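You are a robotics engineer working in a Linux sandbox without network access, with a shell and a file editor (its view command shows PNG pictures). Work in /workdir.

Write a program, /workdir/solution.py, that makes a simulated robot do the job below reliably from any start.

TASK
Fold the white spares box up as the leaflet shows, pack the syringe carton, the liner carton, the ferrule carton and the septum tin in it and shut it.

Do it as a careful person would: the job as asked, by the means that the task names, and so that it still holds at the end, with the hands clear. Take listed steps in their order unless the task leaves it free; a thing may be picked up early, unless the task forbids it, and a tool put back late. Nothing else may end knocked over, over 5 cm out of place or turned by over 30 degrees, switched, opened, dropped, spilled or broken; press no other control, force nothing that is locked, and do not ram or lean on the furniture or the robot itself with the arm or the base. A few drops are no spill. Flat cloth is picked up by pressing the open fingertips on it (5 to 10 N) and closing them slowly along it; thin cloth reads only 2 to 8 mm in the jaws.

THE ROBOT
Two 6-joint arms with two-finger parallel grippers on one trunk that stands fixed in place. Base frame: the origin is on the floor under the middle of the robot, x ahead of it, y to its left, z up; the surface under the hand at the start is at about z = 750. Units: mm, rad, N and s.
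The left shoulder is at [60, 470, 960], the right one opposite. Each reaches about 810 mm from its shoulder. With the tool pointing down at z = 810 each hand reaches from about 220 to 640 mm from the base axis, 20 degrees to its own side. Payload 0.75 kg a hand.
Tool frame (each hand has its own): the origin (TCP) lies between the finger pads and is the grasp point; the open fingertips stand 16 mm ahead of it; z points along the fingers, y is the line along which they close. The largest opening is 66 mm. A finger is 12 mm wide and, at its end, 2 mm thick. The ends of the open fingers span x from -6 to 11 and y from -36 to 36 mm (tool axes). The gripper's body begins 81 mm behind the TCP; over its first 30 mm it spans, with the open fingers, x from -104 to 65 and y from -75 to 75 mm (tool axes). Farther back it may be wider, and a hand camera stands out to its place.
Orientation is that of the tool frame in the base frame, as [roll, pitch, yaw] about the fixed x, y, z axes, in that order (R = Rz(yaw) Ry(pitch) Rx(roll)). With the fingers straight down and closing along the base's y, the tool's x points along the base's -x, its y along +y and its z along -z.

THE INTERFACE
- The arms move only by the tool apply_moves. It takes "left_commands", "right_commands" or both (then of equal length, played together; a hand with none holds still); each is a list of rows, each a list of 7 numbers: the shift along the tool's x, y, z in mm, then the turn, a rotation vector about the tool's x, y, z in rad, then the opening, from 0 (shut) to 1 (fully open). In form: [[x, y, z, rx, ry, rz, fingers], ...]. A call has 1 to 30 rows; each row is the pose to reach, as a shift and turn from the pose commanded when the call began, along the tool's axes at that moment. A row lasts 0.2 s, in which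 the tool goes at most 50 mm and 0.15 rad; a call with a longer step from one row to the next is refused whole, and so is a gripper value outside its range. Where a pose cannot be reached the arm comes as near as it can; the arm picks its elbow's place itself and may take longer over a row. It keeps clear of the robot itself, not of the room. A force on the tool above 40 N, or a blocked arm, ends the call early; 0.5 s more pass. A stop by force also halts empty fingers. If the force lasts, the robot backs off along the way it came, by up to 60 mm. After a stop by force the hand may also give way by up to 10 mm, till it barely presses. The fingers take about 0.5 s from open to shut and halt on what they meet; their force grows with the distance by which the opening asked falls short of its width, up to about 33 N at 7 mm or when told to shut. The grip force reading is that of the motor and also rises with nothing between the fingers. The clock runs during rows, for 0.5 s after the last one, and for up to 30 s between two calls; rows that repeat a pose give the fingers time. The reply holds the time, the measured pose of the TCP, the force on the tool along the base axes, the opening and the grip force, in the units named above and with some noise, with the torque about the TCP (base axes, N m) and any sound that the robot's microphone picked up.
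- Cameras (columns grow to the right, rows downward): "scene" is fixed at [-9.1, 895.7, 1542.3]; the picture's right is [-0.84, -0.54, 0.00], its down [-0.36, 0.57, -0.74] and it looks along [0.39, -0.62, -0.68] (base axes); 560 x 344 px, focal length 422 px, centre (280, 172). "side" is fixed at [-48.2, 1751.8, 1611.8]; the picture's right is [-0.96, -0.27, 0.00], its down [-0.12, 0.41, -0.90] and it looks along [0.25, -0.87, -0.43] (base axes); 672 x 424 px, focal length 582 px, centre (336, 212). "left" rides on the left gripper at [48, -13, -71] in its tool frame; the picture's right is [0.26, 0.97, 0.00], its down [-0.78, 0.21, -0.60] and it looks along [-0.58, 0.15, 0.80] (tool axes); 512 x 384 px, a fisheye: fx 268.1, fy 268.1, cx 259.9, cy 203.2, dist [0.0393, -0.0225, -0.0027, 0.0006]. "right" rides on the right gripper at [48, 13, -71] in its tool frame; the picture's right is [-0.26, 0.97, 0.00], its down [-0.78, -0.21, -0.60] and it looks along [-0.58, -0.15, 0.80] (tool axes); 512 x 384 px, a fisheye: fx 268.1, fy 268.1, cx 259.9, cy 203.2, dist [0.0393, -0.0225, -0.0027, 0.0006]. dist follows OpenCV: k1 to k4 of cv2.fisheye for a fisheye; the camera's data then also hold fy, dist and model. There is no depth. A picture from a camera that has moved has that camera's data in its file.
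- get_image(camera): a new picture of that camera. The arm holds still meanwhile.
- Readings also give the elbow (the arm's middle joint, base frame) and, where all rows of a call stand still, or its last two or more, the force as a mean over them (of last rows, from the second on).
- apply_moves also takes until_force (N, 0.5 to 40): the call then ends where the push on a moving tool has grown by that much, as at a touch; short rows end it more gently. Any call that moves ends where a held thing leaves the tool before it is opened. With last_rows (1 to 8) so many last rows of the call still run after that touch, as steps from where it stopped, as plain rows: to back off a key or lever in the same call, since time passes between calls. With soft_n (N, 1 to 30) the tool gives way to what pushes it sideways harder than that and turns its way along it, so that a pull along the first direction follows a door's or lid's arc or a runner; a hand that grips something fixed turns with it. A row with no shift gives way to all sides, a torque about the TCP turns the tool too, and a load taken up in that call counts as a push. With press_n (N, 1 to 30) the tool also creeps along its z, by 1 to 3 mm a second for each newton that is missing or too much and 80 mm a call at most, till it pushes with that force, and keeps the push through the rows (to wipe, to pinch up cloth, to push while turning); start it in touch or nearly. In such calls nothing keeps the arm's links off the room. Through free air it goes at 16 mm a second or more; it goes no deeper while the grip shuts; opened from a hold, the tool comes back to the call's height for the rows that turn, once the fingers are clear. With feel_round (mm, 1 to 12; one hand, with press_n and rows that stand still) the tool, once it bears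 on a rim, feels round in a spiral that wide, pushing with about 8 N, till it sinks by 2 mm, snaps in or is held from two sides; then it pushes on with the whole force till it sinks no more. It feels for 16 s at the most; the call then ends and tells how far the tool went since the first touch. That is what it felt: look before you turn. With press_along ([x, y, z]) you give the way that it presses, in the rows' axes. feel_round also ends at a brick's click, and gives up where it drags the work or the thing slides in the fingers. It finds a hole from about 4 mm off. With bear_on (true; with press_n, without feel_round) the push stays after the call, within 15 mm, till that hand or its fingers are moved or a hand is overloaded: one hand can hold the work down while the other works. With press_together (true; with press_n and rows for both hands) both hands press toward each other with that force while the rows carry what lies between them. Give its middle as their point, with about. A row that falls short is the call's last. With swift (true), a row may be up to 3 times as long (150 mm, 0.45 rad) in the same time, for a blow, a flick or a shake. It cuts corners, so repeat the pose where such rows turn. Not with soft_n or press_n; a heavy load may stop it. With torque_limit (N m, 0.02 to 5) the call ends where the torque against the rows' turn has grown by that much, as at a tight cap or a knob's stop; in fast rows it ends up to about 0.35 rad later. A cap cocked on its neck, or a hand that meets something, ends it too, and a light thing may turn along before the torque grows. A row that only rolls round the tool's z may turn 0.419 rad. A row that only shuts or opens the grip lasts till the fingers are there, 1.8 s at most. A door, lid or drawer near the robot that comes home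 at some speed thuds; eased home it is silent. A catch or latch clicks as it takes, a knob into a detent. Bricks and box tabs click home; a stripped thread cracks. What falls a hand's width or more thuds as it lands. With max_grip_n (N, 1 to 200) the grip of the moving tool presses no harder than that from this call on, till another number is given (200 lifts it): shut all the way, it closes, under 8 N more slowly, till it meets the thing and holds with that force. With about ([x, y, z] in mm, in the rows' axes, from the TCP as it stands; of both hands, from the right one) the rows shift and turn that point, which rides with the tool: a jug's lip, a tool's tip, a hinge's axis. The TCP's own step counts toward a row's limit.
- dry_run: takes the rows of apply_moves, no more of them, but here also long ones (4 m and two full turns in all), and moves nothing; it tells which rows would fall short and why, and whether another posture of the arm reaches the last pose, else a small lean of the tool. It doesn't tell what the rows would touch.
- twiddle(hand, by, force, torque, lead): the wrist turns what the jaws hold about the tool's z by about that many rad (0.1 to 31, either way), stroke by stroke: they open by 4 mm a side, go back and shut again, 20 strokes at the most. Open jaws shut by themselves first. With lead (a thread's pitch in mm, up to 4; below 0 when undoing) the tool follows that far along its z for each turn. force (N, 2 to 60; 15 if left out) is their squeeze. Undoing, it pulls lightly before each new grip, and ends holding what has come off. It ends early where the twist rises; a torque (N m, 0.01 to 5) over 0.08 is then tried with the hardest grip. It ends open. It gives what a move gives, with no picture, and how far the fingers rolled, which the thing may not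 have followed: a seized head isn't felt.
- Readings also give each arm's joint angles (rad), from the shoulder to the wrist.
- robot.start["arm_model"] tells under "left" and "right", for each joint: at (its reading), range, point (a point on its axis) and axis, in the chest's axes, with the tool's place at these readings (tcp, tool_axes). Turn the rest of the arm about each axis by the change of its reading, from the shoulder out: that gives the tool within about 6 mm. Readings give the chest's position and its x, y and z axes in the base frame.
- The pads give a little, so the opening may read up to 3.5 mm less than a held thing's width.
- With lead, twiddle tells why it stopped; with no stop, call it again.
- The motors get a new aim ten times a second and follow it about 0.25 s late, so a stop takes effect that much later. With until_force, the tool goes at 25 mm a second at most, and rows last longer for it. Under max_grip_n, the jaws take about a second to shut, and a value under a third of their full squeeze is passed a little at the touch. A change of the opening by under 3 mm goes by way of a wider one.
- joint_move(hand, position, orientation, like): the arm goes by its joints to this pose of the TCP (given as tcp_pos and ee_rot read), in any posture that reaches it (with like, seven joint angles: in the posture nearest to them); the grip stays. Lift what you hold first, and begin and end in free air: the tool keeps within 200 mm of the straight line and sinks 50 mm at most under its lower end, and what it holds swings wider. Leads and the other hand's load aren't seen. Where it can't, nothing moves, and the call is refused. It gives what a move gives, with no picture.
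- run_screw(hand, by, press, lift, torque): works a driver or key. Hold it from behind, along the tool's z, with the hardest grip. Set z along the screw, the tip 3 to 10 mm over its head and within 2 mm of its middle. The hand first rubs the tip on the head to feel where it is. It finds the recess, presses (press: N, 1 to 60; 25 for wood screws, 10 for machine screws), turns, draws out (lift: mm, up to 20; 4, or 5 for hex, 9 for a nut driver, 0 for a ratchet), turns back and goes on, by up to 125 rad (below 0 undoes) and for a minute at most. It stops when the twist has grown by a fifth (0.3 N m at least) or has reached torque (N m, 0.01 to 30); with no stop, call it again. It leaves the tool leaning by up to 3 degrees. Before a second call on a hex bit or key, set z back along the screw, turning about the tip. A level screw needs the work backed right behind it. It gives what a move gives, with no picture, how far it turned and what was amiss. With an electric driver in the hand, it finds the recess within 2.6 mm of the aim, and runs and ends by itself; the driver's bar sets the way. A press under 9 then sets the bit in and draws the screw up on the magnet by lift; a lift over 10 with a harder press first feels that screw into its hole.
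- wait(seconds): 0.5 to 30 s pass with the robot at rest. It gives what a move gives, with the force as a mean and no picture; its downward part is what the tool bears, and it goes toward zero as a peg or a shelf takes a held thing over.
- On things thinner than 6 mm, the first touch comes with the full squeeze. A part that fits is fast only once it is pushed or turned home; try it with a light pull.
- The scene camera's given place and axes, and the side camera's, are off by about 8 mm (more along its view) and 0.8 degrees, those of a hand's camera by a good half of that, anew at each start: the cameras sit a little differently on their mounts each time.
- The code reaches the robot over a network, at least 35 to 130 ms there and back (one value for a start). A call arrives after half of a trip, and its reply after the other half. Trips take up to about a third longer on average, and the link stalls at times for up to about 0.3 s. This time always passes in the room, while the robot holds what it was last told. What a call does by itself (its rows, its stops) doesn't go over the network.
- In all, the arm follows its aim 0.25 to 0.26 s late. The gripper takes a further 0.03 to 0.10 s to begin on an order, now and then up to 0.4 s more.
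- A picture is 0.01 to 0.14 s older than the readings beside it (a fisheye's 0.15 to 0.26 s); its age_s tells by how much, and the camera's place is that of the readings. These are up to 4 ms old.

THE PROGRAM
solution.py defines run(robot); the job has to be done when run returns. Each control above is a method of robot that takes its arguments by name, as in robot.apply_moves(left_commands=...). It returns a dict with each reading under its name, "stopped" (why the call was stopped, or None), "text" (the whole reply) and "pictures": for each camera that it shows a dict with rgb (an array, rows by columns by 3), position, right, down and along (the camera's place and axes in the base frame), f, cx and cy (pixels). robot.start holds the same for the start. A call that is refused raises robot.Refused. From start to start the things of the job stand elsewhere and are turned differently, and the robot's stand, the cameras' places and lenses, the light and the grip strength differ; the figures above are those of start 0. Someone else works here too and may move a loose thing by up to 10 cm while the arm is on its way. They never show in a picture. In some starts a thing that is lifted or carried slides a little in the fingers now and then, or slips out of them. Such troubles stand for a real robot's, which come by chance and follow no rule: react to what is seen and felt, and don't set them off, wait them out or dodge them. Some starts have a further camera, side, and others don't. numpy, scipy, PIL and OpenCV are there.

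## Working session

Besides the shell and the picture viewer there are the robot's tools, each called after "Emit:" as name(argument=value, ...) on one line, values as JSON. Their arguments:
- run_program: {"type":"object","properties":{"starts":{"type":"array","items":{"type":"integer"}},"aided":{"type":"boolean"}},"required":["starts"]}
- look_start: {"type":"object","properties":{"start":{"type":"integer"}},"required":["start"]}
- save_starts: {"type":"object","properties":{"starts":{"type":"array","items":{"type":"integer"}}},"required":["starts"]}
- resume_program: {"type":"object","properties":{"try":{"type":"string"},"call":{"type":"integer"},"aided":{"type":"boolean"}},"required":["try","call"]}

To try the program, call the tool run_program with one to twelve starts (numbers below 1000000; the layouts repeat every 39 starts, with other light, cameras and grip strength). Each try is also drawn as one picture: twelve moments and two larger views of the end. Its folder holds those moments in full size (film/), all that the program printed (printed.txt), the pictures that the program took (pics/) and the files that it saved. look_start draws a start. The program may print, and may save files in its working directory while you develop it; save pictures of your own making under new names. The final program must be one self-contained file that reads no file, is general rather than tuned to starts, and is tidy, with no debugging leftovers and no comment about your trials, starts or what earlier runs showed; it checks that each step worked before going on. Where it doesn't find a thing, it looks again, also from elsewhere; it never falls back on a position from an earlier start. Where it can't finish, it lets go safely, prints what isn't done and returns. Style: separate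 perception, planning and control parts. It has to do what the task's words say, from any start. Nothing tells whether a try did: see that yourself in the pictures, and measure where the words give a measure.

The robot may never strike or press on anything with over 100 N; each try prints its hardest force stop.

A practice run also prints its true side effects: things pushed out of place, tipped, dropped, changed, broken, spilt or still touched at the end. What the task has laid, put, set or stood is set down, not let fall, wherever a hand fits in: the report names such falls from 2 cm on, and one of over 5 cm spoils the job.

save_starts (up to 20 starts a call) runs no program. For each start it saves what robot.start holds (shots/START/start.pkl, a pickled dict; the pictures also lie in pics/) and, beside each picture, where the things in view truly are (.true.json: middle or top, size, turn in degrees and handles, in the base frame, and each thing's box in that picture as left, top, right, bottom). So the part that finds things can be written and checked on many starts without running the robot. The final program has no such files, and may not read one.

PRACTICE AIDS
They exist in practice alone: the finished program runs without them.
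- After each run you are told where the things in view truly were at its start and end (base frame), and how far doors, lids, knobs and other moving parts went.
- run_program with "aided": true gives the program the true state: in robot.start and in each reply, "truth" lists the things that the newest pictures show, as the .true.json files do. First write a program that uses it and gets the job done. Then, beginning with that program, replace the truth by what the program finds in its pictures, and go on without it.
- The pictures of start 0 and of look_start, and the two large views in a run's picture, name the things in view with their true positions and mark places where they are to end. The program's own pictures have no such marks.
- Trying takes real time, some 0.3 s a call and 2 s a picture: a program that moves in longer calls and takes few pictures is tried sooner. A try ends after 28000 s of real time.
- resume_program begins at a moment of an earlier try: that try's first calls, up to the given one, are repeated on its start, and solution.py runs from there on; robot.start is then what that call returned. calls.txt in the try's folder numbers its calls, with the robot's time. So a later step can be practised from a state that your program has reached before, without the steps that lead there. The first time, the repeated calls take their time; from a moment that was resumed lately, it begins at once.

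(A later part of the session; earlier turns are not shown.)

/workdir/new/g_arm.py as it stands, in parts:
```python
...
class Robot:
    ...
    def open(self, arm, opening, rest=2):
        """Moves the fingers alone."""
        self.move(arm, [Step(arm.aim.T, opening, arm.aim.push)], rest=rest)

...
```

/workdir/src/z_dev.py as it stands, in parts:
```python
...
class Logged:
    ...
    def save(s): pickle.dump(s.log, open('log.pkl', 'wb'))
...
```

```bash
cd /workdir; cat new/c_model.py; ls runs/089_start236/film runs/089_start236/pics | tail -30; KEEPR='s/xxx//' W=200 ./tr 089 236 676 694; grep -n "wl=\|wr=" runs/089_start236/more.txt | cut -c1-150 | tail -14
```

```text
# =====================================================================================
# The box: panels of the blank in the floor's frame (x to its right, y to its back, z up)
# =====================================================================================

TABLE_Z = 750.0
CARD = 2.9          # thickness of the card


class Panel:
    def __init__(self, parent, outline, hinge=None, outward=None):
        """The outline is convex; the hinge is a point of the crease, outward leads away from it."""
        self.parent = parent
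        self.outline = np.array(outline, float)
        if cv2.contourArea(self.outline.astype(np.float32), True) < 0:
            self.outline = self.outline[::-1]
        sides = np.roll(self.outline, -1, 0) - self.outline
        self.normals = np.c_[sides[:, 1], -sides[:, 0]] / np.linalg.norm(sides, axis=1)[:, None]
        self.offsets = (self.normals * self.outline).sum(1)
        if parent:
            self.hinge, self.outward = vec(*hinge, CARD / 2), vec(*outward, 0)
            self.axis = np.cross(self.outward, Z)
            self.length = float((self.outline @ outward).max() - np.dot(hinge, outward))

    def outside(self, xy):
        """How far points of the panel's plane lie beyond its outline."""
        return (xy @ self.normals.T - self.offsets).max(-1)


def _blank():
    def across(*half):
        return list(half) + [(-x, y) for x, y in reversed(half)]

    panels = {"floor": Panel(None, across((91.5, -81.5), (91.5, 81.5))),
              "front": Panel("floor", across((92.5, -134.7), (92.5, -81.5)), (0, -81.5), (0, -1)),
              "top": Panel("front", across((89, -141.5), (89, -134.7)), (0, -134.7), (0, -1)),
              "inner": Panel("top", across((85.5, -191.3), (88.5, -141.5)), (0, -141.5), (0, -1)),
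              "back": Panel("floor", across((92, 81.5), (92, 135)), (0, 81.5), (0, 1)),
              "lid": Panel("back", across((87.5, 135), (87.5, 288)), (0, 135), (0, 1)),
              "flap": Panel("lid", across((83.5, 288), (71.5, 333.5)), (0, 288), (0, 1))}
    ear = [(95, 78), (142.5, 78), (142, 121.5), (133, 137.7), (95, 137.7)]
    wing = [(87.5, 142.3), (101, 146.7), (112, 156.7), (124, 173.3), (132.5, 191.7), (132.5, 265.7), (87.5, 282)]
    for s, tag in ((-1, "l"), (1, "r")):
        side = [(s * x, y) for x, y in ((91.5, -78), (144.7, -78), (144.7, 78), (91.5, 78))]
        panels["side_" + tag] = Panel("floor", side, (s * 91.5, 0), (s, 0))
        for e, end in ((-1, "f"), (1, "b")):
            panels["ear_" + tag + end] = Panel("side_" + tag, [(s * x, e * y) for x, y in ear], (s * 118, e * 78), (0, e))
        panels["wing_" + tag] = Panel("lid", [(s * x, y) for x, y in wing], (s * 87.5, 212), (s, 0))
    return panels


PANELS = _blank()
NAMES = list(PANELS)
HINGES = NAMES[1:]


def carried_by(hinge, name):
    while name and name != hinge:
        name = PANELS[name].parent
    return name == hinge


def panel_poses(floor, angles):
    """Pose of every panel's flat coordinates, from the floor's pose and the folds' angles."""
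    poses = {"floor": floor}
    for name in HINGES:
        p = PANELS[name]
        poses[name] = poses[p.parent] @ turn_about(p.hinge, p.axis, angles.get(name, 0.0))
    return poses


def finger_corners(opening, side):
    """Corners of the last 30 mm of a finger in the tool's frame; side is the sign of its y."""
    half = opening / 2
    return np.array([(x, side * (half + y), TIP) for x in (-2.2, 7.45) for y in (0, 2.4)]
                    + [(x, side * (half + y), TIP - 30) for x in (-12.75, 13.75) for y in (2.85, 14.6)])


class Thing:
    """A thing to pack: its size, its colour and its slot on the box's floor."""

    def __init__(self, name, size, hues, chroma, slot, is_round=False):
        self.name, self.size, self.slot, self.is_round = name, size, slot, is_round
        self.hues, self.chroma = hues, chroma


THINGS = [Thing("syringe carton", (135, 30, 20), (132, 188), 0.075, (0, -36)),
          Thing("liner carton", (92, 36, 18), (208, 240), 0.21, (-35, 8)),
          Thing("ferrule carton", (50, 36, 18), (36, 60), 0.24, (2, 53)),
          Thing("septum tin", (44, 44, 20), (-18, 16), 0.22, (47, 14), is_round=True)]
693_left.json
693_left.png
699_left.json
699_left.png
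700_left.json
700_left.png
703_right.json
703_right.png
705_right.json
705_right.png
721_left.json
721_left.png
727_left.json
727_left.png
733_left.json
733_left.png
734_left.json
734_left.png
736_left.json
736_left.png
758_left.json
758_left.png
760_left.json
760_left.png
762_left.json
762_left.png
764_left.json
764_left.png
766_left.json
766_left.png
676 SEE look l ok 23 0.82 0.3s at 396,218,y-10 d(0,3,y-0) t83/78!! i95/101!!
677 1455s go L(-2,-20.1,216.0 w66.0 g0 F-1) R(82,-322.7,173.1 w66.1 g0 F-0) | 396,215,0,y-10 
678 1459s go L(-2,-20.2,216.6 w66.0 g0 F-1) R(2,-108.9,103.0 w66.1 g0 F3) | 396,215,0,y-10 
679 1461s close R(0,-98.6,43.7 w66.1 g0 F6) | 396,215,0,y-10 
680 1462s close L(-3,-20.1,217.0 w66.0 g0 F-1) R(1,-86.4,42.8 w66.1 g0 F5) | 397,217,0,y-10 
681 1468s go L(-2,294.1,99.8 w66.0 g0 F4) R(0,-85.7,42.7 w66.1 g0 F4) | 396,218,0,y-10 
682 1473s close L(1,71.2,66.0 w65.8 g0 F-4) R(0,-85.4,42.3 w66.1 g0 F6) | 397,218,2,y-10 b=91 l=37 
683 1476s close L(10,75.2,70.4 w65.3 g0 F12) R(7,-87.9,41.4 w66.0 g0 F7) | 403,213,0,y-11 l=39 wr=87 lf=91 lb=107 rf=91 rb=107 
684 1478s close L(7,59.9,70.8 w65.8 g0 F5) R(-6,-126.5,108.2 w66.1 g0 F-7) | 395,196,0,y-13 l=36 lf=90 lb=101 rb=101 
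685 1479s close R(0,-88.2,119.4 w66.1 g0 F1) | 395,195,0,y-13 lb=100 rf=90 
686 1482s close L(6,59.3,70.0 w65.8 g0 F4) R(-0,-62.4,82.6 w66.1 g0 F3) | 395,195,0,y-13 l=37 
687 1484s close L(7,56.9,68.7 w65.8 g0 F10) R(-1,-60.7,72.3 w66.1 g0 F6) | 395,190,0,y-13 l=39 rb=100 
688 1486s close L(9,54.6,68.0 w65.8 g0 F9) R(-1,-61.0,65.4 w66.1 g0 F5) | 395,182,0,y-13 
689 1488s close L(9,54.5,68.1 w65.8 g0 F8) R(-7,-95.0,107.7 w66.1 g0 F-8) | 395,182,0,y-13 
690 1490s close L(11,53.0,67.1 w65.8 g0 F17) R(-6,-96.0,108.5 w66.1 g0 F-7) | 395,174,0,y-13 
691 1491s close L(12,52.5,67.3 w65.7 g0 F15) R(-1,-66.9,79.4 w66.1 g0 F3) | 395,173,0,y-13 
692 1494s close L(12,52.0,67.5 w65.7 g0 F13) R(-2,-68.5,45.4 w66.1 g0 F6) | 395,173,0,y-13 
693 1497s close L(-2,82.8,157.9 w65.8 g0 F-8) R(-2,-68.0,45.3 w66.1 g0 F4) | 387,147,0,y-11 b=62 l=22 fl=55 
694 1501s close L(-1,83.0,159.3 w65.8 g0 F-7) R(-7,-105.9,138.1 w66.1 g0 F-4) | 387,147,0,y-11 wr=85 
145:143 270s go<look L(105,0.2,95.8 w39.9 g0 F0) R(-113,-680.3,213.2 w66.0 g0 F-0) | 453,296,0,y-1 wr=1 
308:305 638s go<park L(14,109.4,180.7 w65.5 g0 F-0) R(289,-350.5,214.0 w65.6 g0 F-4) | 401,181,0,y-30 wr=0 
485:482 1000s pinch<pinch L(-0,300.5,8.0 w65.6 g0 F4) R(-54,-62.6,53.6 w0.0 g25 F8) | 397,227,1,y-11 wl=0 
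533:529 1081s roll<fold L(-91,161.1,160.1 w1.7 g33 F-2) R(-54,-58.7,52.3 w0.0 g26 F8) | 395,224,0,y-11 l=12 wl=82 
534:530 1086s roll<fold L(-53,180.1,144.5 w1.7 g33 F1) R(-54,-58.8,52.3 w0.0 g25 F8) | 394,225,0,y-10 l=13 fl=-21 wl=155 
535:531 1091s wait<roll L(-52,180.5,144.4 w1.8 g33 F0) R(-54,-58.7,52.3 w0.0 g25 F8) | 395,225,0,y-10 l=12 wl=156 
536:532 1094s roll<fold L(-84,159.8,159.6 w1.5 g33 F1) R(-53,-58.7,52.3 w0.0 g26 F8) | 395,224,0,y-11 l=14 fl=-5 wl=92 
537:533 1096s release<roll L(-84,159.7,159.6 w22.0 g0 F-2) R(-53,-58.7,52.3 w0.0 g25 F7) | 395,224,0,y-11 l=13 wl=91 
545:541 1120s roll<fold L(92,159.9,158.5 w1.9 g33 F-1) R(-56,-60.8,52.2 w0.0 g26 F7) | 395,224,1,y-11 wr=82 
546:542 1125s roll<fold L(54,182.0,143.7 w2.9 g33 F1) R(-56,-60.8,52.3 w0.0 g26 F8) | 396,223,1,y-11 l=12 fl=-25 wr=150 
548:544 1133s roll<fold L(84,163.6,158.1 w1.9 g33 F2) R(-56,-60.9,52.2 w0.0 g25 F8) | 395,224,0,y-11 fl=-5 wr=92 
549:545 1135s release<roll L(86,161.8,158.2 w21.7 g0 F-1) R(-56,-60.9,52.2 w0.0 g25 F8) | 395,224,0,y-11 wr=88 
704:683 1476s close<until L(10,75.2,70.4 w65.3 g0 F12) R(7,-87.9,41.4 w66.0 g0 F7) | 403,213,0,y-11 l=39 wr=87 lf=91 lb=107 rf=91 rb=107 
715:694 1501s close<until L(-1,83.0,159.3 w65.8 g0 F-7) R(-7,-105.9,138.1 w66.1 g0 F-4) | 387,147,0,y-11 wr=85 
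```

```bash
cd /workdir; sed -n 1,150p new/i_fold.py; for d in runs/08[5-9]_*; do echo -n "$d: "; grep -o " w[lr]=[0-9]*" $d/more.txt | awk -F= '$2>70{printf "%s=%s", $1,$2}'; echo; done | grep "w[lr]="
```

```text
# =====================================================================================
# Control: folding
# =====================================================================================

class Folder(Worker):
    """Raises flat flaps from the bench and bends them far enough for them to stay."""

    RAISED = 19.5       # from this angle on a fingertip fits under a flap's edge
    FORK_TILT = -14     # leaning away from the crease keeps the fingers from wedging on a low flap

    def crease(self, name, tilts, leans=(0,)):
        """Gives a function for the crease at the box's place, with the turn of the hand that suits these tilts."""
        ways = [((flip, lean), abs(lean) * 1.5) for lean in leans for flip in (1, -1)]

        def path(way):
            crease = Crease(self.floor, name, way[0], lean=way[1])
            return [crease.step(xz(25 - 0.9 * t, 5 + 0.3 * t), t, 50 - 0.8 * t) for t in tilts]

        flip, lean = ways[self.bench.choose(self.left, ways, path)][0]
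        return lambda: Crease(self.floor, name, flip, lean=lean)

    def look_at_flap(self, name, most):
        crease = self.crease(name, range(-5, 31, 5))
        self.look(self.left, lambda: crease().step(xz(PANELS[name].length - 20, 95), 0, FULL_OPENING),
                  7.0, **{name: np.arange(0, most + 1, 10)})
        return self.angle(name)

    def pinch(self, name):
        """Sets one fingertip on the panel beside the crease and the other on the bench beside the flap's edge,
        squeezes the flap between them and rolls the hand, so that the edge is lifted."""
        arm, robot, crease = self.left, self.robot, self.crease(name, range(-5, 31, 5))()
        n, roll = crease.length * cos(self.angle(name)), 30 if name == "side_r" else 36
        opening, tilt, beside = min(FULL_OPENING, n + 18.5), -4.6, xz(n + 3.5, -CARD / 2)
        robot.travel(arm, [crease.step(beside + z * Z, tilt, opening, OUTER) for z in (30, 7)], speed=100)
        push = robot.press(arm, lambda push: crease.step(beside, tilt, opening, OUTER, push), 22, 14)
        moments = []
        for _ in range(12):
            tilt += 0.45
            robot.move(arm, [crease.step(beside, tilt, opening, OUTER, push)])
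            moments.append(crease.frame[:3, 1] @ arm.torque)
            inner, outer = crease.fingertips(arm.pose, arm.width)
            if len(moments) > 1 and (moments[-1] > min(np.median(moments[:-1]) + 0.45, 0.5) or inner[2] - outer[2] < 2.1):
                break
        squeeze = max(3.1, outer[0] - n + 6.5)
        shut = opening - squeeze
        robot.move(arm, [Step(crease.tool(beside - 0.6 * squeeze * X, tilt, opening - 0.6 * squeeze, OUTER), shut, push)], rest=1)
        pivot, inset = crease.fingertips(arm.aim.T, arm.width + 1)[0], arm.width + 1 - n

        def rolled(by, lift=0):
            span = inset * cos(by) + np.sqrt(n * n - (inset * sin(by))**2)
            return crease.tool(pivot + xz(-by / 12, lift), tilt + by, span, INNER)

        robot.move(arm, [Step(rolled(by), shut, push) for by in (1, 2.5, 4.5, 7, 10, 14, *np.arange(roll, 16, -5)[::-1])], turn=28)
        if arm.squeeze > 1.5:
            robot.wait(3)
        robot.move(arm, [Step(rolled(roll, 3), shut), Step(rolled(roll, 14), FULL_OPENING),
                         crease.step(xz(n / 2, 60), 0.6 * roll, FULL_OPENING)], speed=100)
        self.tracker.expect(name, 18, 8)

    def fork(self, crease):
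        """Slips a finger under the raised edge and shuts on the flap while standing it up, till it lies
        along the fingers. Gives the hold's radius."""
        arm, robot, angle, tilt = self.left, self.robot, self.angle(crease.name), self.FORK_TILT
        down, outward = xz(sin(tilt), -cos(tilt)), xz(cos(tilt), sin(tilt))

        def tip(a):
            return crease.on_flap(a, crease.length, CARD / 2) + drop * down

        def span(a):
            return (drop * cos(a - tilt) + CARD) / sin(a - tilt)

        def holding(a, squeeze):
            return Step(crease.tool(tip(a), tilt, span(a), OUTER), max(span(a) - squeeze, 0.0), np.interp(a, (38, 60), (0, 5)))

        drop = min((crease.on_flap(angle, crease.length, CARD / 2)[2] - 2.5) / cos(tilt), 22)
        opening = span(angle) + 22
        beside = crease.step(tip(angle) + 7 * outward + 1.8 * Z, tilt, opening, OUTER)
        robot.go(arm, beside.drawn_back(60))
        robot.travel(arm, [beside.drawn_back(mm) for mm in (20, 5)], speed=100)
        robot.move(arm, [beside, holding(angle, -4), holding(angle, 1)], speed=25, rest=1)
        robot.move(arm, [holding(a, 3 + 4 * t) for t, a in zip(np.linspace(0, 1, 12), np.linspace(angle, 90 + tilt, 12))],
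                   speed=30, rest=2, late=True)
        for _ in range(3):
            if arm.width > 3.5:
                robot.grip_anew(arm)
        if not 0.7 < arm.width < 6:
            raise Trouble(f"no hold on {crease.name}")
        return crease.length - drop

    def fold_side(self, name, place):
        arm, robot, top = self.left, self.robot, 146
        self.bring_to(place(), 30)
        if self.angle(name) < self.RAISED:
            return self.pinch(name)
        crease = self.crease(name, range(self.FORK_TILT, 57, 7), (0, -10, 10, -18, 18))()
        radius = self.fork(crease)

        def holding(a, push=0.0):
            return crease.step(crease.on_flap(a, radius), a - 90, push=push)

        robot.move(arm, [holding(a, 4) for a in np.linspace(90, top, 7)], turn=25, rest=1)
        robot.wait(5)
        robot.move(arm, [holding(a) for a in np.linspace(top, spring_back(top), 7)[1:]], turn=25)
        self.tracker.expect(name, spring_back(top), 5)
        self.release(arm, back=50)

    def stand_side(self, name, place):
        self.bring_to(place(), 15)
        self.until(lambda: self.look_at_flap(name, 90) > 75, lambda: self.fold_side(name, place), 12, "fold a side up")

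    def roll(self, name, top, hold, rest, **folds):
        """Takes an ear or a wing by its edge and turns it about its crease, far beyond where it is to rest."""
        grip = self.take(name, lambda grip: [grip.step()] + grip.path({name: top}), **folds)
        self.robot.move(self.left, grip.path({name: top}, push=3 if name.startswith("ear") else 0), rest=1)
        self.robot.wait(hold)
        self.robot.move(self.left, [grip.step({name: a}) for a in np.linspace(top, rest, 7)[1:]])
        self.tracker.expect(name, rest, 6)
        self.release(self.left)

    def look_at_ear(self, name):
        middle = PANELS[name].hinge * (0.2, 0.7, 0) + 110 * Z
        self.look(self.left, lambda: self.in_box(middle, -Z, Y), 6.0, **{name: np.arange(0, 101, 10)})
        return self.angle(name)

    def turn_ear_in(self, name, least):
        def turn():
            self.bring_to(self.bench.place_for_ears(), 28)
            self.roll(name, 166, 3, 88)

        self.until(lambda: self.look_at_ear(name) > least, turn, 4, "turn an ear in", act_first=True)

    def fold_sides_and_ears(self):
        self.stand_side("side_r", lambda: self.bench.place_for_right_side(yaw_of(self.floor)))
        self.stand_side("side_l", self.bench.place_for_left_side)
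        for name, least in (("ear_lb", 60), ("ear_rb", 60), ("ear_rf", 78), ("ear_lf", 78)):
            self.turn_ear_in(name, least)


class FrontWall(Worker):
    """The left hand pins the box while the right one sweeps the front wall up and over. Then the left hand
    shuts the double wall, and the right one presses its tabs home."""

    FOLDS = ("front", "top", "inner")
    RISING = [(12, 3, 3), (25, 6, 5), (40, 7, 6), (55, 7, 6), (70, 7, 6), (82, 8, 7)]
    BENDING = [(90, 18, 10), (90, 38, 12), (87, 58, 13), (85, 76, 14), (84, 92, 15)]

    def __init__(self, robot, bench):
        super().__init__(robot, bench)
runs/086_start3:  wl=82 wl=151 wl=92 wl=89 wr=82 wr=146 wr=147 wr=92 wr=86
runs/087_start3:  wl=89 wr=86
runs/088_start3:  wl=89 wr=86 wr=87 wr=88
runs/089_start236:  wl=82 wl=155 wl=156 wl=92 wl=91 wr=82 wr=150 wr=92 wr=88 wr=87 wr=85
```

```bash
cd /workdir; sed -n '/^class Tracker/,$p' new/d_see.py; ls runs/088_start3/pics | tail -2
```

```text
class Tracker:
    """Fits the jointed model of the box and the fingers' outline to the hand cameras' pictures."""

    PLAY = [0.3, 0.3, 0.3, 0.002, 0.002, 0.002]

    def __init__(self, chains):
        self.belief = Belief()
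        self.eyes = {side: HandEye(self.belief, chain, side) for side, chain in chains.items()}
        self.belief.add("play", self.PLAY)
        self.belief.add("box", [1, 1, 1, 1, 1, 1])
        self.belief.add("folds", np.full(len(HINGES), 1e-3))
        self.marks = Marks()
        self.quality = (0.0, 0.0)

    # ---- state

    def floor(self, x=None):
        b = (self.belief.x if x is None else x)[self.belief.at["box"]]
        return pose(_rz(b[5]), b[:3] + Z * TABLE_Z) @ from_six(vec(0, 0, 0, b[3], b[4], 0))

    def angles(self, x=None):
        return dict(zip(HINGES, np.degrees((self.belief.x if x is None else x)[self.belief.at["folds"]])))

    def poses(self, x=None):
        return panel_poses(self.floor(x), self.angles(x))

    def place_box(self, x, y, yaw, mm, deg):
        self.belief.reset("box", [x, y, 0, 0, 0, np.radians(yaw)], [mm, mm, 0.7, 1e-3, 1e-3, np.radians(deg)])

    def box_may_move(self, mm, deg):
        self.belief.loosen("box", [mm, mm, 0, 0, 0, np.radians(deg)])
        self.belief.loosen("folds", np.where(np.abs(self.belief["folds"]) > 0.1, np.radians(deg / 2), 0.0))

    def camera(self, view, side, near):
        """The true pose of the hand camera that took a picture."""
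        return self.eyes[side].camera(self._joints(view, side, near), self.belief.x)[1]

    def expect(self, hinge, angle, spread):
        i = self.belief.at["folds"][HINGES.index(hinge)]
        self.belief.x[i] = np.radians(angle)
        self.belief.P[i, :] = self.belief.P[:, i] = 0
        self.belief.P[i, i] = np.radians(spread)**2

    # ---- measurements

    def _joints(self, view, side, near):
        eye = self.eyes[side]
        return eye.chain.inverse(view.T @ inv(eye.mount), near)

    def _slopes(self, view, camera, points, normal):
        """Change of each point's pixel, along its normal, for a twist of the point (n x 6)."""
        base = view.project(points, camera)
        g = np.stack([((view.project(points + 0.01 * e, camera) - base) * normal).sum(1) for e in (X, Y, Z)], 1) / 0.01
        return np.c_[g, np.cross(points, g)]

    def _predict(self, view, side, q, x):
        """The pieces in sight: pixels along them, normals, dark widths, pixels per mm and the Jacobian."""
        eye, at, m = self.eyes[side], self.belief.at, self.marks
        camera, poses = eye.camera(q, x)[1], self.poses(x)
        a, b, width, visible = m.seen_from(poses, camera[:3, 3])
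        line = view.project(a[:, None] + (b - a)[:, None] * np.linspace(0.03, 0.97, 9)[None, :, None], camera)
        along = line[:, -1] - line[:, 0]
        length = np.linalg.norm(along, axis=1) + 1e-9
        normal = np.c_[-along[:, 1], along[:, 0]] / length[:, None]
        centre = line[:, 4]
        visible &= (length > 6) & (line.min((1, 2)) > 0) & (centre[:, 0] < view.width) & (centre[:, 1] < view.height)
        slopes = self._slopes(view, camera, (a + b) / 2, normal)
        zoom = np.linalg.norm(slopes[:, :3], axis=1)
        apart = centre[None] - centre[:, None]
        across, lengthwise = (np.abs((apart * v[:, None]).sum(2)) for v in (normal, along / length[:, None]))
        rival = (np.abs(normal @ normal.T) > 0.95) & (lengthwise < 0.55 * length[:, None]) & visible[None]
        rival &= across < np.maximum(3.5, 1.6 * width * zoom)[:, None]
        np.fill_diagonal(rival, False)
        visible &= ~rival.any(1)
        J = np.zeros((len(a), len(x)))
        for block, twists in eye.twists(q, x).items():
            J[:, at[block]] = -slopes @ twists
        box = own_twists(poses["floor"])
        box[:3, :3] = np.eye(3)
        J[:, at["box"]] = slopes @ box
        for k, name in enumerate(HINGES):
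            axis, point = poses[name][:3, :3] @ PANELS[name].axis, apply(poses[name], PANELS[name].hinge)
            J[:, at["folds"][k]] = m.carried[:, k] * (slopes @ np.r_[np.cross(point, axis), axis])
        k = np.flatnonzero(visible)
        return line[k], normal[k], width[k] * zoom[k], zoom[k], J[k]

    def _fit(self, image, side, q):
        """Fits the belief to a picture; gives a score and the share of the expected edges that were found."""
        belief, view = self.belief, image.view
        x, P = belief.x.copy(), belief.P
        for doubt in (1, 0.6, 0.35, 0.2, 0.1, 0.04, 0):
            line, normal, width, zoom, J = self._predict(view, side, q, x)
            clear = view.sample(image.clear, line).min(1) > 0.99 if len(line) else np.zeros(0, bool)
            if clear.sum() < 8:
                return 0.0, 0.0
            noise = np.hypot(np.where(width > 0, 0.5, 0.7), 0.45 * zoom)
            before, now = (np.sqrt(((J @ C) * J).sum(1)) for C in (belief.P, P))
            spread = np.minimum(np.sqrt((doubt * before)**2 + now**2 + noise**2), 20)
            offsets, response = image.respond(line, normal, width, 3 * spread.max())
            offset, height = best_peaks(offsets, response, 1.3 * spread, 0.018)
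            ok = clear & (height > 0)
            reach = 2.5 * np.hypot(noise, 0.4 * doubt * before)
            trust = noise * np.sqrt(1 + 0.03 / np.maximum(height, 1e-3)) * (1 + 2 * doubt)
            x, P, weight = belief.solve(x, J[ok], offset[ok], trust[ok], reach[ok])
        belief.x, belief.P = x, P
        evidence = (weight * np.sqrt(np.minimum(height[ok] / 0.08, 1))).sum()
        found = np.zeros(len(ok), bool)
        found[ok] = weight > 0.5
        expected = max((found | (clear & (view.sample(image.burnt, line).mean(1) < 0.5))).sum(), 8)
        return evidence - 0.4 * expected, found.sum() / expected

    def _search(self, image, side, q, count=6):
        """The likeliest places (x, y, yaw) of a box that has been pushed away, with its folds as they were."""
        view, camera = image.view, self.eyes[side].camera(q, self.belief.x)[1]
        floor, angles, strength = self.floor(), self.angles(), image.by_direction()
        steps = np.arange(-130, 131, 5.0)
        shifts = np.dstack(np.meshgrid(steps, steps, indexing="ij") + (np.zeros((len(steps),) * 2),))
        turns, scores = np.arange(-30, 31, 3.0), []
        for turn in turns:
            poses = panel_poses(turn_about(floor[:3, 3], Z, turn) @ floor, angles)
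            a, b, _, visible = self.marks.seen_from(poses, camera[:3, 3])
            a, b = (view.project(e[visible, None, None] + shifts, camera) for e in (a, b))
            d, middle = b - a, np.round((a + b) / 2).astype(int)
            direction = np.round(np.arctan2(d[..., 1], d[..., 0]) / np.pi * len(strength)).astype(int) % len(strength)
            scores.append(strength[direction, middle[..., 1].clip(0, view.height - 1), middle[..., 0].clip(0, view.width - 1)].sum(0))
        scores = np.array(scores)
        peaks = np.argwhere(scores == ndimage.maximum_filter(scores, 3))
        peaks = peaks[np.argsort(-scores[tuple(peaks.T)])[:count]]
        return [(*(floor[:2, 3] + shifts[i, j, :2]), yaw_of(floor) + turns[k]) for k, i, j in peaks]

    def see_box(self, view, side, near, guesses=({},)):
        """Takes in one picture of the box, trying each guess of some folds' angles; those far from the expected ones
        need better proof. If no likely one fits well, it tries other errors of the wrist and other places of the box.
        Tells whether the box was found; if not, the belief stays as it was."""
        belief, expected = self.belief, self.angles()
        belief.reset("play", 0.0, self.PLAY)
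        image, q, before = EdgeImage(view), self._joints(view, side, near), (belief.x, belief.P)
        wrist = belief.at[side + " joints"][3:6]

        def surprise(guess):
            return min(sum(abs(angle - expected[hinge]) for hinge, angle in guess.items()) / 16, 4.0)

        def assume(guess):
            belief.x, belief.P = before[0].copy(), before[1].copy()
            for hinge, angle in guess.items():
                self.expect(hinge, angle, 5.0)

        def attempt(guess, place=None, wrist_error=0.0):
            assume(guess)
            belief.x[wrist] += wrist_error
            if place:
                self.place_box(*place, 3.0, 1.5)
            score, share = self._fit(image, side, q)
            return Fit(score - surprise(guess), share, surprise(guess), belief.x, belief.P)

        def best_of(fits):
            return max(fits, key=lambda fit: fit.score)

        def place_of(fit):
            return (*self.floor(fit.x)[:2, 3], yaw_of(self.floor(fit.x)))

        likeliest, unsure_of_wrist = min(guesses, key=surprise), np.diag(belief.P)[wrist].min() > 0.03**2
        best = best_of(attempt(guess) for guess in guesses)
        if best.share < 0.8 and unsure_of_wrist:
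            best = best_of([best] + [attempt(likeliest, None, e) for e in itertools.product((-0.05, 0, 0.05), repeat=3)])
        if best.share < 0.78 or best.surprise > 1.5:
            assume(likeliest)
            moved = best_of(attempt(likeliest, place) for place in self._search(image, side, q))
            moved = best_of(attempt(guess, place_of(moved)) for guess in guesses)
            best = moved if moved.score > best.score + 1.5 else best
        self.quality = best[:2]
        found = best.share >= 0.62 and best.score > 1
        belief.x, belief.P = (best.x, best.P) if found else before
        return found

    def see_fingers(self, view, side, opening):
        """Finds how the camera sits on its mount from the outline of the open fingers."""
        belief, eye = self.belief, self.eyes[side]
        at = belief.at[side + " mount"]
        grey = view.rgb.astype(np.float32).mean(2)
        x, P, good = belief.x.copy(), belief.P, 0
        for spread in (9, 5, 2.5, 1.2, 0.8):
            camera = eye.mount @ from_six(x[at])
            ends, centres = [], []
            for s in (-1, 1):
                corners = finger_corners(opening, s)
                seen = apply(inv(camera), corners)
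                hull = cv2.convexHull((seen[:, :2] / seen[:, 2:]).astype(np.float32), returnPoints=False).ravel()
                for i, j in zip(hull, np.roll(hull, 1)):
                    if abs(i - j) == 4 or (abs(i - j) == 2 and max(i, j) < 4):
                        for t in np.linspace(0.1, 0.9, 6) if abs(i - j) == 4 else (0.3, 0.5, 0.7):
                            ends.append([corners[i] + (corners[j] - corners[i]) * (t + d) for d in (-0.03, 0, 0.03)])
                            centres.append(corners.mean(0))
            ends = np.array(ends)
            line = view.project(ends, camera)
            normal = (line[:, 2] - line[:, 0]) @ [[0, 1], [-1, 0]]
            normal *= (np.sign(((line[:, 1] - view.project(centres, camera)) * normal).sum(1))
                       / np.linalg.norm(normal, axis=1))[:, None]
            offsets = np.arange(-3 * spread - 3, 3 * spread + 3.1, 0.25)
            profile = view.sample(grey, line[:, :, None] + offsets[None, None, :, None] * normal[:, None, None]).mean(1)
            response = ndimage.gaussian_filter1d(profile, 3, 1, order=1) * (np.roll(profile, 10, 1) < 75)
            offset, height = best_peaks(offsets, response, np.full(len(line), 1.5 * spread), 3.0)
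            ok = height > 0
            J = np.zeros((len(line), len(x)))
            J[:, at] = -self._slopes(view, camera, ends[:, 1], normal) @ own_twists(camera)
            x, P, weight = belief.solve(x, J[ok], offset[ok], np.full(ok.sum(), 0.3 + 0.1 * spread), 1.2 * spread)
            good = (weight > 0.6).sum() / len(line)
        if good > 0.7:
            belief.x, belief.P = x, P
        return good > 0.7

    def find_blank(self, view, side, near):
        """Searches a picture for the creases of the flat blank; gives how clearly they stand out."""
        camera = self.camera(view, side, near)
        cell, corner = 2.0, vec(0, -300)
        grid = np.stack(np.meshgrid(np.arange(420), np.arange(580), indexing="ij"), -1) * cell + corner
        px = view.project(np.dstack([grid, np.full(grid.shape[:2], TABLE_Z + CARD)]), camera)
        image = EdgeImage(view)
        grey, clear = view.sample(image.log.mean(2), px), view.sample(image.clear, px) > 0.99
        rough = ndimage.uniform_filter(np.abs(grey - ndimage.gaussian_filter(grey, 3)), 11)
        best = (-np.inf,)
        pieces = [(a[:2], b[:2]) for a, b, c in zip(self.marks.a, self.marks.b, self.marks.crease) if c]
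        for yaw in np.arange(-45, 60, 1.5):
            turn = rot(Z, yaw)[:2, :2]
            level = cv2.getRotationMatrix2D((290, 210), -yaw, 1.0)
            score = 0
            g, ok = (cv2.warpAffine(v.astype(np.float32), level, (580, 420), borderValue=0) for v in (grey, clear & (rough < 0.06)))
            for axis in (0, 1):
                sigma = [5.0, 5.0]
                sigma[axis] = 1.5
                ridge = np.clip(ndimage.gaussian_filter(g, sigma, order=[2 * (axis == 0), 2 * (axis == 1)]), -0.006, 0.006)
                ridge = ndimage.maximum_filter1d(ridge * ndimage.minimum_filter(ok > 0.99, 7), 3, axis)
                template = np.zeros((151, 341), np.float32)
                for a, b in pieces:
                    if abs(a[axis] - b[axis]) < 1:
                        cv2.line(template, *[tuple(np.round(e[::-1] / cell + (170, 75)).astype(int)) for e in (a, b)], 1.0)
                score = score + cv2.filter2D(ridge.astype(np.float32), -1, template, borderType=cv2.BORDER_CONSTANT)
            i, j = np.unravel_index(score.argmax(), score.shape)
            place = corner + cell * (vec(210, 290) + turn @ (vec(i, j) - (210, 290)))
            best = max(best, (float(score[i, j]), *place, yaw))
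        self.place_box(*best[1:], 4.0, 1.5)
        return best[0]
579_left.json
579_left.png
```

```bash
cd /workdir; cat new/k_pack.py; sed -n '150,300p' new/i_fold.py
```

```text
# =====================================================================================
# Control: packing
# =====================================================================================

class Packer(Worker):
    """The left hand lays the things into the box; the right hand brings it those that lie out of its reach."""

    WHOLE = 3.5     # a thing that is seen whole fits its outline within so many mm

    def __init__(self, robot, bench):
        super().__init__(robot, bench)
        self.places = {}

    def plan(self, thing):
        return Packing(self.bench, self.tracker.poses(), [patch for other, patch in self.places.items() if other is not thing])

    def is_in_box(self, thing):
        return thing in self.places and self.plan(thing).inside.holds(self.places[thing], -4)

    def survey(self, thing):
        """Looks for a thing, at first on the tray and then all over the bench, and notes where the others lie."""
        spots = [self.bench.tray.middle + shift for shift in ((0, 0), (-40, 70), (40, -70), (70, 40), (-50, -110))]
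        spots += [self.floor[:2, 3], (430, 60), (330, 120), (470, 250), (330, 380), (430, -200), (330, -330)]
        self.places.pop(thing, None)
        misfits = dict.fromkeys(self.places, self.WHOLE)
        for count, (x, y) in enumerate(spots):
            arm = self.left if y > 0 else self.right
            stands = [Step(tool_pose((max(x - 30, 290), y, z), -Z, Y), FULL_OPENING) for z in (1000, 960, 930)]
            self.park(self.left if arm is self.right else self.right)
            self.robot.go(arm, next((stand for stand in stands if self.bench.ease(arm, [stand]) > 0.1), stands[-1]))
            shot = self.robot.shot(arm)
            for other in THINGS:
                fit = find_thing(shot, other, self.bench)
                if fit and fit[1] < misfits.get(other, np.inf):
                    self.places[other], misfits[other] = fit
            if misfits.get(thing, np.inf) < self.WHOLE + count and (len(self.places) == len(THINGS) or count > 1):
                return
        if thing not in self.places:
            raise Trouble(f"the {thing.name} was not found")

    def locate(self, arm, thing, hold, turn):
        """Looks at a thing from above the hold on it, from several places if need be, till all of it is seen."""
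        fits = []
        for height, aside in ((70, 20), (100, 45), (60, 0), (130, 20)):
            before = self.places[thing]
            above = hold.step(before, turn, FULL_OPENING).raised(height)
            stand = Step(above.T @ pose(None, aside * X), FULL_OPENING)
            self.robot.go(arm, stand if self.bench.ease(arm, [stand]) > 0 else above)
            fit = find_thing(self.robot.shot(arm), thing, self.bench)
            if fit:
                fit[0].yaw = before.yaw + (0 if thing.is_round else wrap(fit[0].yaw - before.yaw, 180))
                fits.append(fit)
                self.places[thing] = min(fits, key=lambda fit: fit[1])[0]
                if fit[1] < self.WHOLE:
                    return
        if not fits:
            del self.places[thing]
            raise Trouble(f"the {thing.name} is no longer where it was")

    def pick(self, arm, thing, hold, turn):
        """Takes a thing up; False if it was found to lie otherwise than planned for."""
        robot, planned = self.robot, self.places[thing]
        self.locate(arm, thing, hold, turn)
        now = self.places[thing]
        if np.linalg.norm(now.middle - planned.middle) > 20 or abs(now.yaw - planned.yaw) > 12 or np.any(now.size != planned.size):
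            return False
        around = hold.around(now, turn, 7)
        robot.travel(arm, [around.raised(mm) for mm in (45, 28)], speed=120)
        robot.move(arm, [around], speed=50, rest=1)
        robot.open(arm, 0)
        if abs(arm.width + 1.5 - hold.width) > 4:
            raise Trouble(f"no hold on the {thing.name}")
        arm.load = apply(inv(around.T), now.outline(False))
        robot.move(arm, [Step(around.T, 0).raised(34)], speed=90)
        return True

    def set_down(self, arm, hold, turn, place):
        self.robot.travel(arm, [hold.step(place, turn, 0).raised(mm) for mm in (arm.aim.T[2, 3] - hold.step(place, turn, 0).T[2, 3], 24)], speed=70)
        self.robot.move(arm, [Step(hold.step(place, turn, 0).T, 0, 3)], speed=30, rest=1)
        arm.load = None
        self.robot.open(arm, hold.width + 5)
        self.robot.move(arm, [Step(arm.aim.T, hold.width + 5).raised(mm) for mm in (24, 75)], speed=90)

    def transfer(self, arm, thing, goal):
        """Takes a thing to the place that goal gives. Should that go wrong with the thing in hand, it is put back."""
        origin = self.places[thing]
        merit, hold, taking, setting = self.plan(thing).transfer(arm, thing, origin, goal())
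        if merit < -0.5:
            raise Trouble(f"the {arm.side} arm cannot get at the {thing.name}")
        self.park(self.right if arm is self.left else self.left)
        if not self.pick(arm, thing, hold, taking):
            return False
        try:
            if arm is self.left:
                self.look(arm, lambda: hold.step(goal(), setting, 0).raised(68))
            else:
                self.robot.go(arm, hold.step(goal(), setting, 0).raised(40))
            self.set_down(arm, hold, setting, goal())
        except Trouble:
            self.put_back(arm, thing, hold, taking)
            raise
        self.places[thing] = goal()
        return True

    def put_back(self, arm, thing, hold, turn):
        try:
            if arm.load is not None and arm.width > hold.width - 8:
                self.robot.go(arm, hold.step(self.places[thing], turn, 0).raised(40))
                self.set_down(arm, hold, turn, self.places[thing])
            else:
                self.places.pop(thing)
        finally:
            arm.load = None

    def lay_in(self, thing):
        def slot():
            return self.plan(thing).slot(thing, self.places[thing].size)

        for _ in range(5):
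            if thing not in self.places:
                self.survey(thing)
            if self.is_in_box(thing):
                return
            plan, origin = self.plan(thing), self.places[thing]
            if plan.transfer(self.left, thing, origin, slot())[0] > 0.25 or origin.middle[1] > 130:
                if self.transfer(self.left, thing, slot):
                    return
            else:
                spot = plan.handover((self.right, self.left), thing, origin)
                self.transfer(self.right, thing, lambda: spot)

    def see_inside(self):
        """Looks into the box, a second time from elsewhere if a thing that was laid there does not show."""
        unseen = {thing for thing in THINGS if self.is_in_box(thing)}
        for point, along in (((0, 0, 150), (-0.3, 0, -1)), ((-30, 30, 190), (-0.1, -0.1, -1))):
            self.look(self.left, lambda: self.in_box(point, along, Y))
            shot = self.robot.shot(self.left)
            for thing in THINGS:
                fit = find_thing(shot, thing, self.bench)
                if fit and self.plan(thing).inside.distance(fit[0].corners()).min() < 0:
                    self.places[thing] = fit[0]
                    unseen.discard(thing)
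            if not unseen:
                return
        for thing in unseen:
            del self.places[thing]

    def pack(self):
        def packed(thing):
            self.see_inside()
            return self.is_in_box(thing)

        def distance(thing):
            return np.linalg.norm(self.places[thing].middle - self.left.chain.shoulder[:2]) if thing in self.places else np.inf

        self.until(lambda: self.places, lambda: self.survey(THINGS[0]), 2, "find the things to pack")
        for thing in sorted(THINGS, key=distance):
            self.until(lambda: packed(thing), lambda: self.lay_in(thing), 5, f"pack the {thing.name}", act_first=True)
        for thing in THINGS:
            if not self.is_in_box(thing):
                self.until(lambda: packed(thing), lambda: self.lay_in(thing), 3, f"pack the {thing.name}")
        super().__init__(robot, bench)
        self.bent = False

    def state(self):
        return vec(*(self.angle(name) for name in self.FOLDS))

    def expect_wall(self, state, spread):
        for name, angle in zip(self.FOLDS, state):
            self.tracker.expect(name, angle, spread)

    def finger(self, point, opening, push=0.0):
        """A step for the right hand's lower fingertip."""
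        return Crease(self.floor, "front", -1, along=-55).step(point, SLANT, opening, OUTER, push)

    def on_wall(self, state, gap=0.0):
        """The right hand's lower fingertip on the inner wall, near its free edge."""
        slope = sum(state)
        point = front_point(*state, np.interp(slope, (20, 60), (35, 39)), CARD / 2 + gap)
        thickness = Crease.on_flap(180 + SLANT, 2.4) * (slope > 180 + SLANT)
        return self.finger(point + thickness, np.interp(slope, (20, 70), (60, 28)), 0 if gap else np.interp(slope, (138, 185), (0, 10)))

    def astride(self, x, z, opening, push=0.0):
        """A step for the left hand's inner fingertip."""
        return Crease(self.floor, "front", -1, along=48, lean=-22).step(xz(x, z), 0, opening, INNER, push)

    def see(self):
        """Both hands look at the wall."""
        guesses = [{"front": front} for front in range(0, 61, 12)]
        if self.bent:
            states = [(front, *curl) for front in (25, 52) for curl in ((5, 2), (30, 5), (50, 20), (45, 50))] + [(90, 82, 97)]
            guesses = [dict(zip(self.FOLDS, state)) for state in states]
        self.look(self.left, lambda: self.over_box(110, 170), guesses=guesses)
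        self.look(self.right, lambda: self.finger(xz(160, 85), FULL_OPENING), 1.5, guesses)

    def pin_floor(self):
        def pin(height, push=0.0):
            return self.in_box((-25, 12, CARD + height), (0, -0.42, -1), Y, 20, push=push)

        self.robot.go(self.left, pin(90))
        self.robot.travel(self.left, [pin(7)], speed=100)
        self.robot.press(self.left, lambda push: pin(0, push), 16, 14)

    def unpin_floor(self):
        self.robot.move(self.left, [self.left.aim.raised(80)])

    def slip_under(self):
        """The left hand lifts the box by a side, and sets it down with the flat wall on the right hand's lower finger."""
        def finger(beyond, z):
            return self.finger(xz(front_point(*self.state(), PANELS["inner"].length)[0] + beyond, z), FULL_OPENING)

        self.look(self.right, lambda: finger(35, 35), 1.0)
        self.robot.travel(self.right, [finger(10, 20), finger(10, 5)], speed=80)
        grip = self.take("side_l", lambda grip: [grip.step(), grip.step().raised(32)])
        self.robot.move(self.left, [grip.step().raised(32)], speed=60, rest=1, carrying=True)
        self.robot.move(self.right, [finger(-16, 4)], speed=50, rest=1)
        self.robot.move(self.left, [grip.step()], speed=40, rest=1)
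        self.release(self.left)

    def approach_wall(self):
        """Brings the right hand's lower fingertip beside the raised wall."""
        self.robot.go(self.right, self.on_wall(self.state(), 14).drawn_back(30))
        self.robot.travel(self.right, [self.on_wall(self.state(), 6)], speed=60)

    def sweep_path(self):
        """The states of the wall on its way up and over, as far as the right arm reaches; and whether that is all the way."""
        now = self.state()
        states = [np.maximum(state, now) for state in self.RISING + self.BENDING if state[0] > now[0] + 3]
        if self.bent and now[1:].sum() > 35:
            end = vec(86, max(now[1] + 10, 102 - now[2]), now[2] + 10)
            states = [now + t * (end - now) for t in np.linspace(0.2, 1, 5)]
        reached = list(itertools.takewhile(lambda state: self.bench.ease(self.right, [self.on_wall(state)]) > 0.02, states))
        if len(reached) == len(states):
            return states, True
        return [state for state in reached if state[0] < 75], False

    def raise_partly(self, states):
        """Creases the wall so that it stays raised, and the box can go nearer to the right arm."""
        self.robot.move(self.right, [self.on_wall(state) for state in states], speed=60, rest=1)
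        self.robot.wait(3)
        self.robot.move(self.right, [self.on_wall(state, 5) for state in states[::-1] if state[0] > 20], speed=90)
        self.robot.move(self.right, [self.right.aim.drawn_back(50)])
        self.tracker.expect("front", spring_back(states[-1][0]), 8)

    def shut_wall(self):
        """The left hand goes down astride the double wall, takes the inner wall over from the right hand and swings it home."""
        left, robot = self.left, self.robot
        robot.go(left, self.astride(-41, 80, 56))
        robot.travel(left, [self.astride(-41, 62, 56)], speed=70)
        robot.move(left, [self.astride(-41, 38, 50, 4)], speed=30, rest=1)
        robot.insist(left, self.astride(-36, 26, 43, 4), 10, speed=25)
        robot.move(self.right, [self.right.aim.raised(8), self.finger(xz(-26, 66), 28)], speed=50)
        robot.move(left, [self.astride(-27, 19, 32), self.astride(-16, 17, 20), self.astride(-6.5, 18, 6)], speed=20, rest=3, late=True)

    def press_home(self):
        """The right hand presses the wall's ridge down while the left one works its sides, till both tabs click."""
        def beside(opening):
            self.robot.move(self.left, [self.astride(-3.4 - opening / 2, 17, opening)], rest=4)

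        if self.left.width > 11.5:
            self.robot.move(self.left, [self.astride(-6.5, 21, 4)], speed=15, rest=5)
        for push in (8, 16, 24, 32, 40):
            if self.robot.clicks < 2:
                beside(11.5)
                if self.right.force[2] < 26:
                    self.robot.move(self.right, [self.finger(xz(-26, 48), 28, push)], speed=25, rest=2)
            if self.robot.clicks < 2:
                beside(6)

    def roll_over(self):
        flat = self.state()[0] < 13
        place = self.bench.place_for_front(self.state()[0])
        if not self.is_at(place, 25):
            self.park(self.right)
            self.bring_to(place)
            self.see()
        states, all_the_way = self.sweep_path()
        if not states:
            raise Trouble("the right arm has no room at the front wall")
        if flat:
            self.slip_under()
        self.pin_floor()
        if not flat:
            self.approach_wall()
        if not all_the_way:
            self.raise_partly(states)
            return self.unpin_floor()
        self.bent, self.robot.clicks = True, 0
        self.expect_wall((52, 50, 25), 5)
        self.robot.move(self.right, [self.on_wall(state) for state in states], speed=50, rest=1)
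        self.robot.insist(self.right, self.on_wall(states[-1]), 10)
        self.unpin_floor()
        self.shut_wall()
        self.press_home()
        self.robot.move(self.right, [self.right.aim.raised(15), self.finger(xz(40, 100), 28)], speed=80)
        self.release(self.left, 40, 80)
        self.expect_wall((90, 82, 97) if self.robot.clicks else (52, 45, 50), 3)
        for name in ("side_l", "side_r", "ear_lf", "ear_rf"):
            self.tracker.expect(name, 89, 2 if self.robot.clicks else 5)

    def locked(self):
        """Whether the rolled wall stays shut with the hands off it."""
        self.see()
        return self.angle("front") > 82 and self.angle("top") + self.angle("inner") > 150

    def fold(self):
        self.bring_to(self.bench.place_for_front(0))
        self.until(self.locked, self.roll_over, 8, "lock the front wall", act_first=True)
```

```bash
cd /workdir; python3 -c "
from PIL import Image
import glob
a=Image.open('runs/088_start3/pics/579_left.png'); b=Image.open('runs/089_start236/pics/766_left.png'); c=Image.open('runs/089_start236/pics/758_left.png')
im=Image.new('RGB',(1536,384)); [im.paste(x,(512*i,0)) for i,x in enumerate((a,c,b))]; im.save('v/a.png')"; sed -n '/^def find_thing/,$p' new/e_bench.py; sed -n '/^class Marks/,/^class EdgeImage/p' new/d_see.py
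```

```text
def find_thing(shot, thing, bench):
    """Where a thing lies and how badly (mm) it fits what is seen of it; None if the picture does not show it."""
    parts = []
    for px in blobs(colour_masks(shot.view)[thing]):
        points = shot.view.on_level(px, TABLE_Z + thing.size[2], shot.camera)
        if bench.has_room_at(points.mean(0)) and np.ptp(points, axis=0).max() < 1.5 * thing.size[0] + 20:
            parts.append((px, points))
    fits = []
    for px, points in parts[:3]:
        whole = np.vstack([p for p, others in parts if np.linalg.norm(others - points.mean(0), axis=1).max() < 0.8 * thing.size[0]] + [px])
        length, width, height = thing.size
        base = bench.level_at(points.mean(0))
        fits.append(fit_thing(shot, thing, whole, thing.size, base))
        if not thing.is_round:
            on_side, misfit = fit_thing(shot, thing, whole, (length, height, width), base)
            fits.append((on_side, 1.5 * misfit + 1.0))
    return min((fit for fit in fits if fit[1] < 0.25 * thing.size[0]), key=lambda fit: fit[1], default=None)
class Marks:
    """Short pieces of the creases, slots and cut edges of the blank."""

    def __init__(self, piece=19.0):
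        rows = []
        for k, (name, p) in enumerate(PANELS.items()):
            joined = [c for c in PANELS.values() if c.parent == name] + ([p] if p.parent else [])
            for a, b, n in zip(p.outline, np.roll(p.outline, -1, 0), p.normals):
                crease = next((c for c in joined if max(abs((e - c.hinge[:2]) @ c.outward[:2]) for e in (a, b)) < 0.1), None)
                length = np.linalg.norm(b - a)
                if (crease is None or crease is p) and length > 12:
                    cuts = np.linspace(2 / length, 1 - 2 / length, max(1, round(length / piece)) + 1)
                    rows += [(k, crease is p, *(a + (b - a) * s), *(a + (b - a) * t), *n) for s, t in zip(cuts, cuts[1:])]
        rows = np.array(rows, float)
        self.panel, self.crease = rows[:, 0].astype(int), rows[:, 1] > 0
        self.a, self.b, self.normal = (np.c_[rows[:, i:i + 2], np.zeros(len(rows))] for i in (2, 4, 6))
        self.parent = np.array([NAMES.index(PANELS[NAMES[k]].parent or "floor") for k in self.panel])
        self.carried = np.array([[carried_by(h, NAMES[k]) for h in HINGES] for k in self.panel])

    def seen_from(self, poses, eye):
        """Ends of every piece as it shows from a point, the width of its dark line (0: a plain edge)
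        and whether the other panels leave it in sight."""
        stack = np.array([poses[n] for n in NAMES])
        R, origin = stack[self.panel, :3, :3], stack[self.panel, :3, 3]
        a, b, out = (np.einsum("nij,nj->ni", R, v) for v in (self.a + Z * CARD / 2, self.b + Z * CARD / 2, self.normal))
        a, b = a + origin, b + origin
        to_eye = eye - (a + b) / 2
        to_eye /= np.linalg.norm(to_eye, axis=1)[:, None]
        own, other = R[:, :, 2], stack[self.parent, :3, 2]
        faces, other_faces, cut_faces = ((v * to_eye).sum(1) for v in (own, other, out))
        inside = self.crease & (faces > 0) & (other_faces > 0)
        outside = self.crease & (faces <= 0) & (other_faces <= 0)
        dark_cut = ~self.crease & (cut_faces > 0.35)
        middle = (own + other) / np.maximum(1 + (own * other).sum(1), 0.5)[:, None]
        rim = np.cross(b - a, to_eye)
        rim *= (np.sign((rim * out).sum(1)) / np.linalg.norm(rim, axis=1))[:, None]
        shift = np.where(self.crease[:, None], rim, own * np.sign(faces)[:, None])
        shift[inside], shift[outside], shift[dark_cut] = middle[inside], -0.8 * middle[outside], 0
        a, b = a + shift * CARD / 2, b + shift * CARD / 2
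        width = np.where(inside, 5.0, np.where(dark_cut, CARD * cut_faces, 0.0))
        grazing = (np.abs(faces) < 0.12) | (outside & ((own * other).sum(1) > 0.9))
        return a, b, width, ~(hidden(a, eye, poses) | hidden(b, eye, poses) | grazing)


def hidden(points, eye, poses, margin=1.5):
    """Which points have a panel between them and the eye."""
    covered = np.zeros(len(points), bool)
    distance = np.linalg.norm(points - eye, axis=1)
    for name, panel in PANELS.items():
        back = inv(poses[name] @ pose(None, Z * CARD / 2))
        p, e = apply(back, points), apply(back, eye)
        share = p[:, 2] / (p[:, 2] - e[2] + 1e-9)
        hit = p + share[:, None] * (e - p)
        covered |= (share * distance > 3) & (share < 1) & (np.abs(p[:, 2]) > 0.4) & (panel.outside(hit[:, :2]) < margin)
    return covered


def colour_masks(view):
    """For each thing the pixels that have its colour, once the light's tint is taken out.
    Glare pales a colour but leaves its chroma; shade dims it but leaves its saturation."""
    rgb = cv2.GaussianBlur(view.rgb.astype(np.float32), (0, 0), 0.6)
    darkest = rgb.min(2)
    white = np.median(rgb[darkest >= np.percentile(darkest, 85)], 0)
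    hue, saturation, value = cv2.split(cv2.cvtColor(rgb / white, cv2.COLOR_RGB2HSV))
    chroma, masks = saturation * value, {}
    for thing in THINGS:
        of_hue = (hue - thing.hues[0]) % 360 < thing.hues[1] - thing.hues[0]
        in_shade = (saturation > 2.7 * thing.chroma) & (chroma > 0.55 * thing.chroma)
        masks[thing] = ndimage.binary_opening(of_hue & ((chroma > thing.chroma) | in_shade), np.ones((2, 2)))
    return masks


def blobs(mask):
    """The pixels of each patch of a mask, the largest first."""
    labels, count = ndimage.label(ndimage.binary_dilation(mask, iterations=3))
    found = [np.argwhere(mask & (labels == k + 1))[:, ::-1] for k in range(count)]
    return sorted((px for px in found if len(px) > 40), key=len, reverse=True)


class EdgeImage:
```

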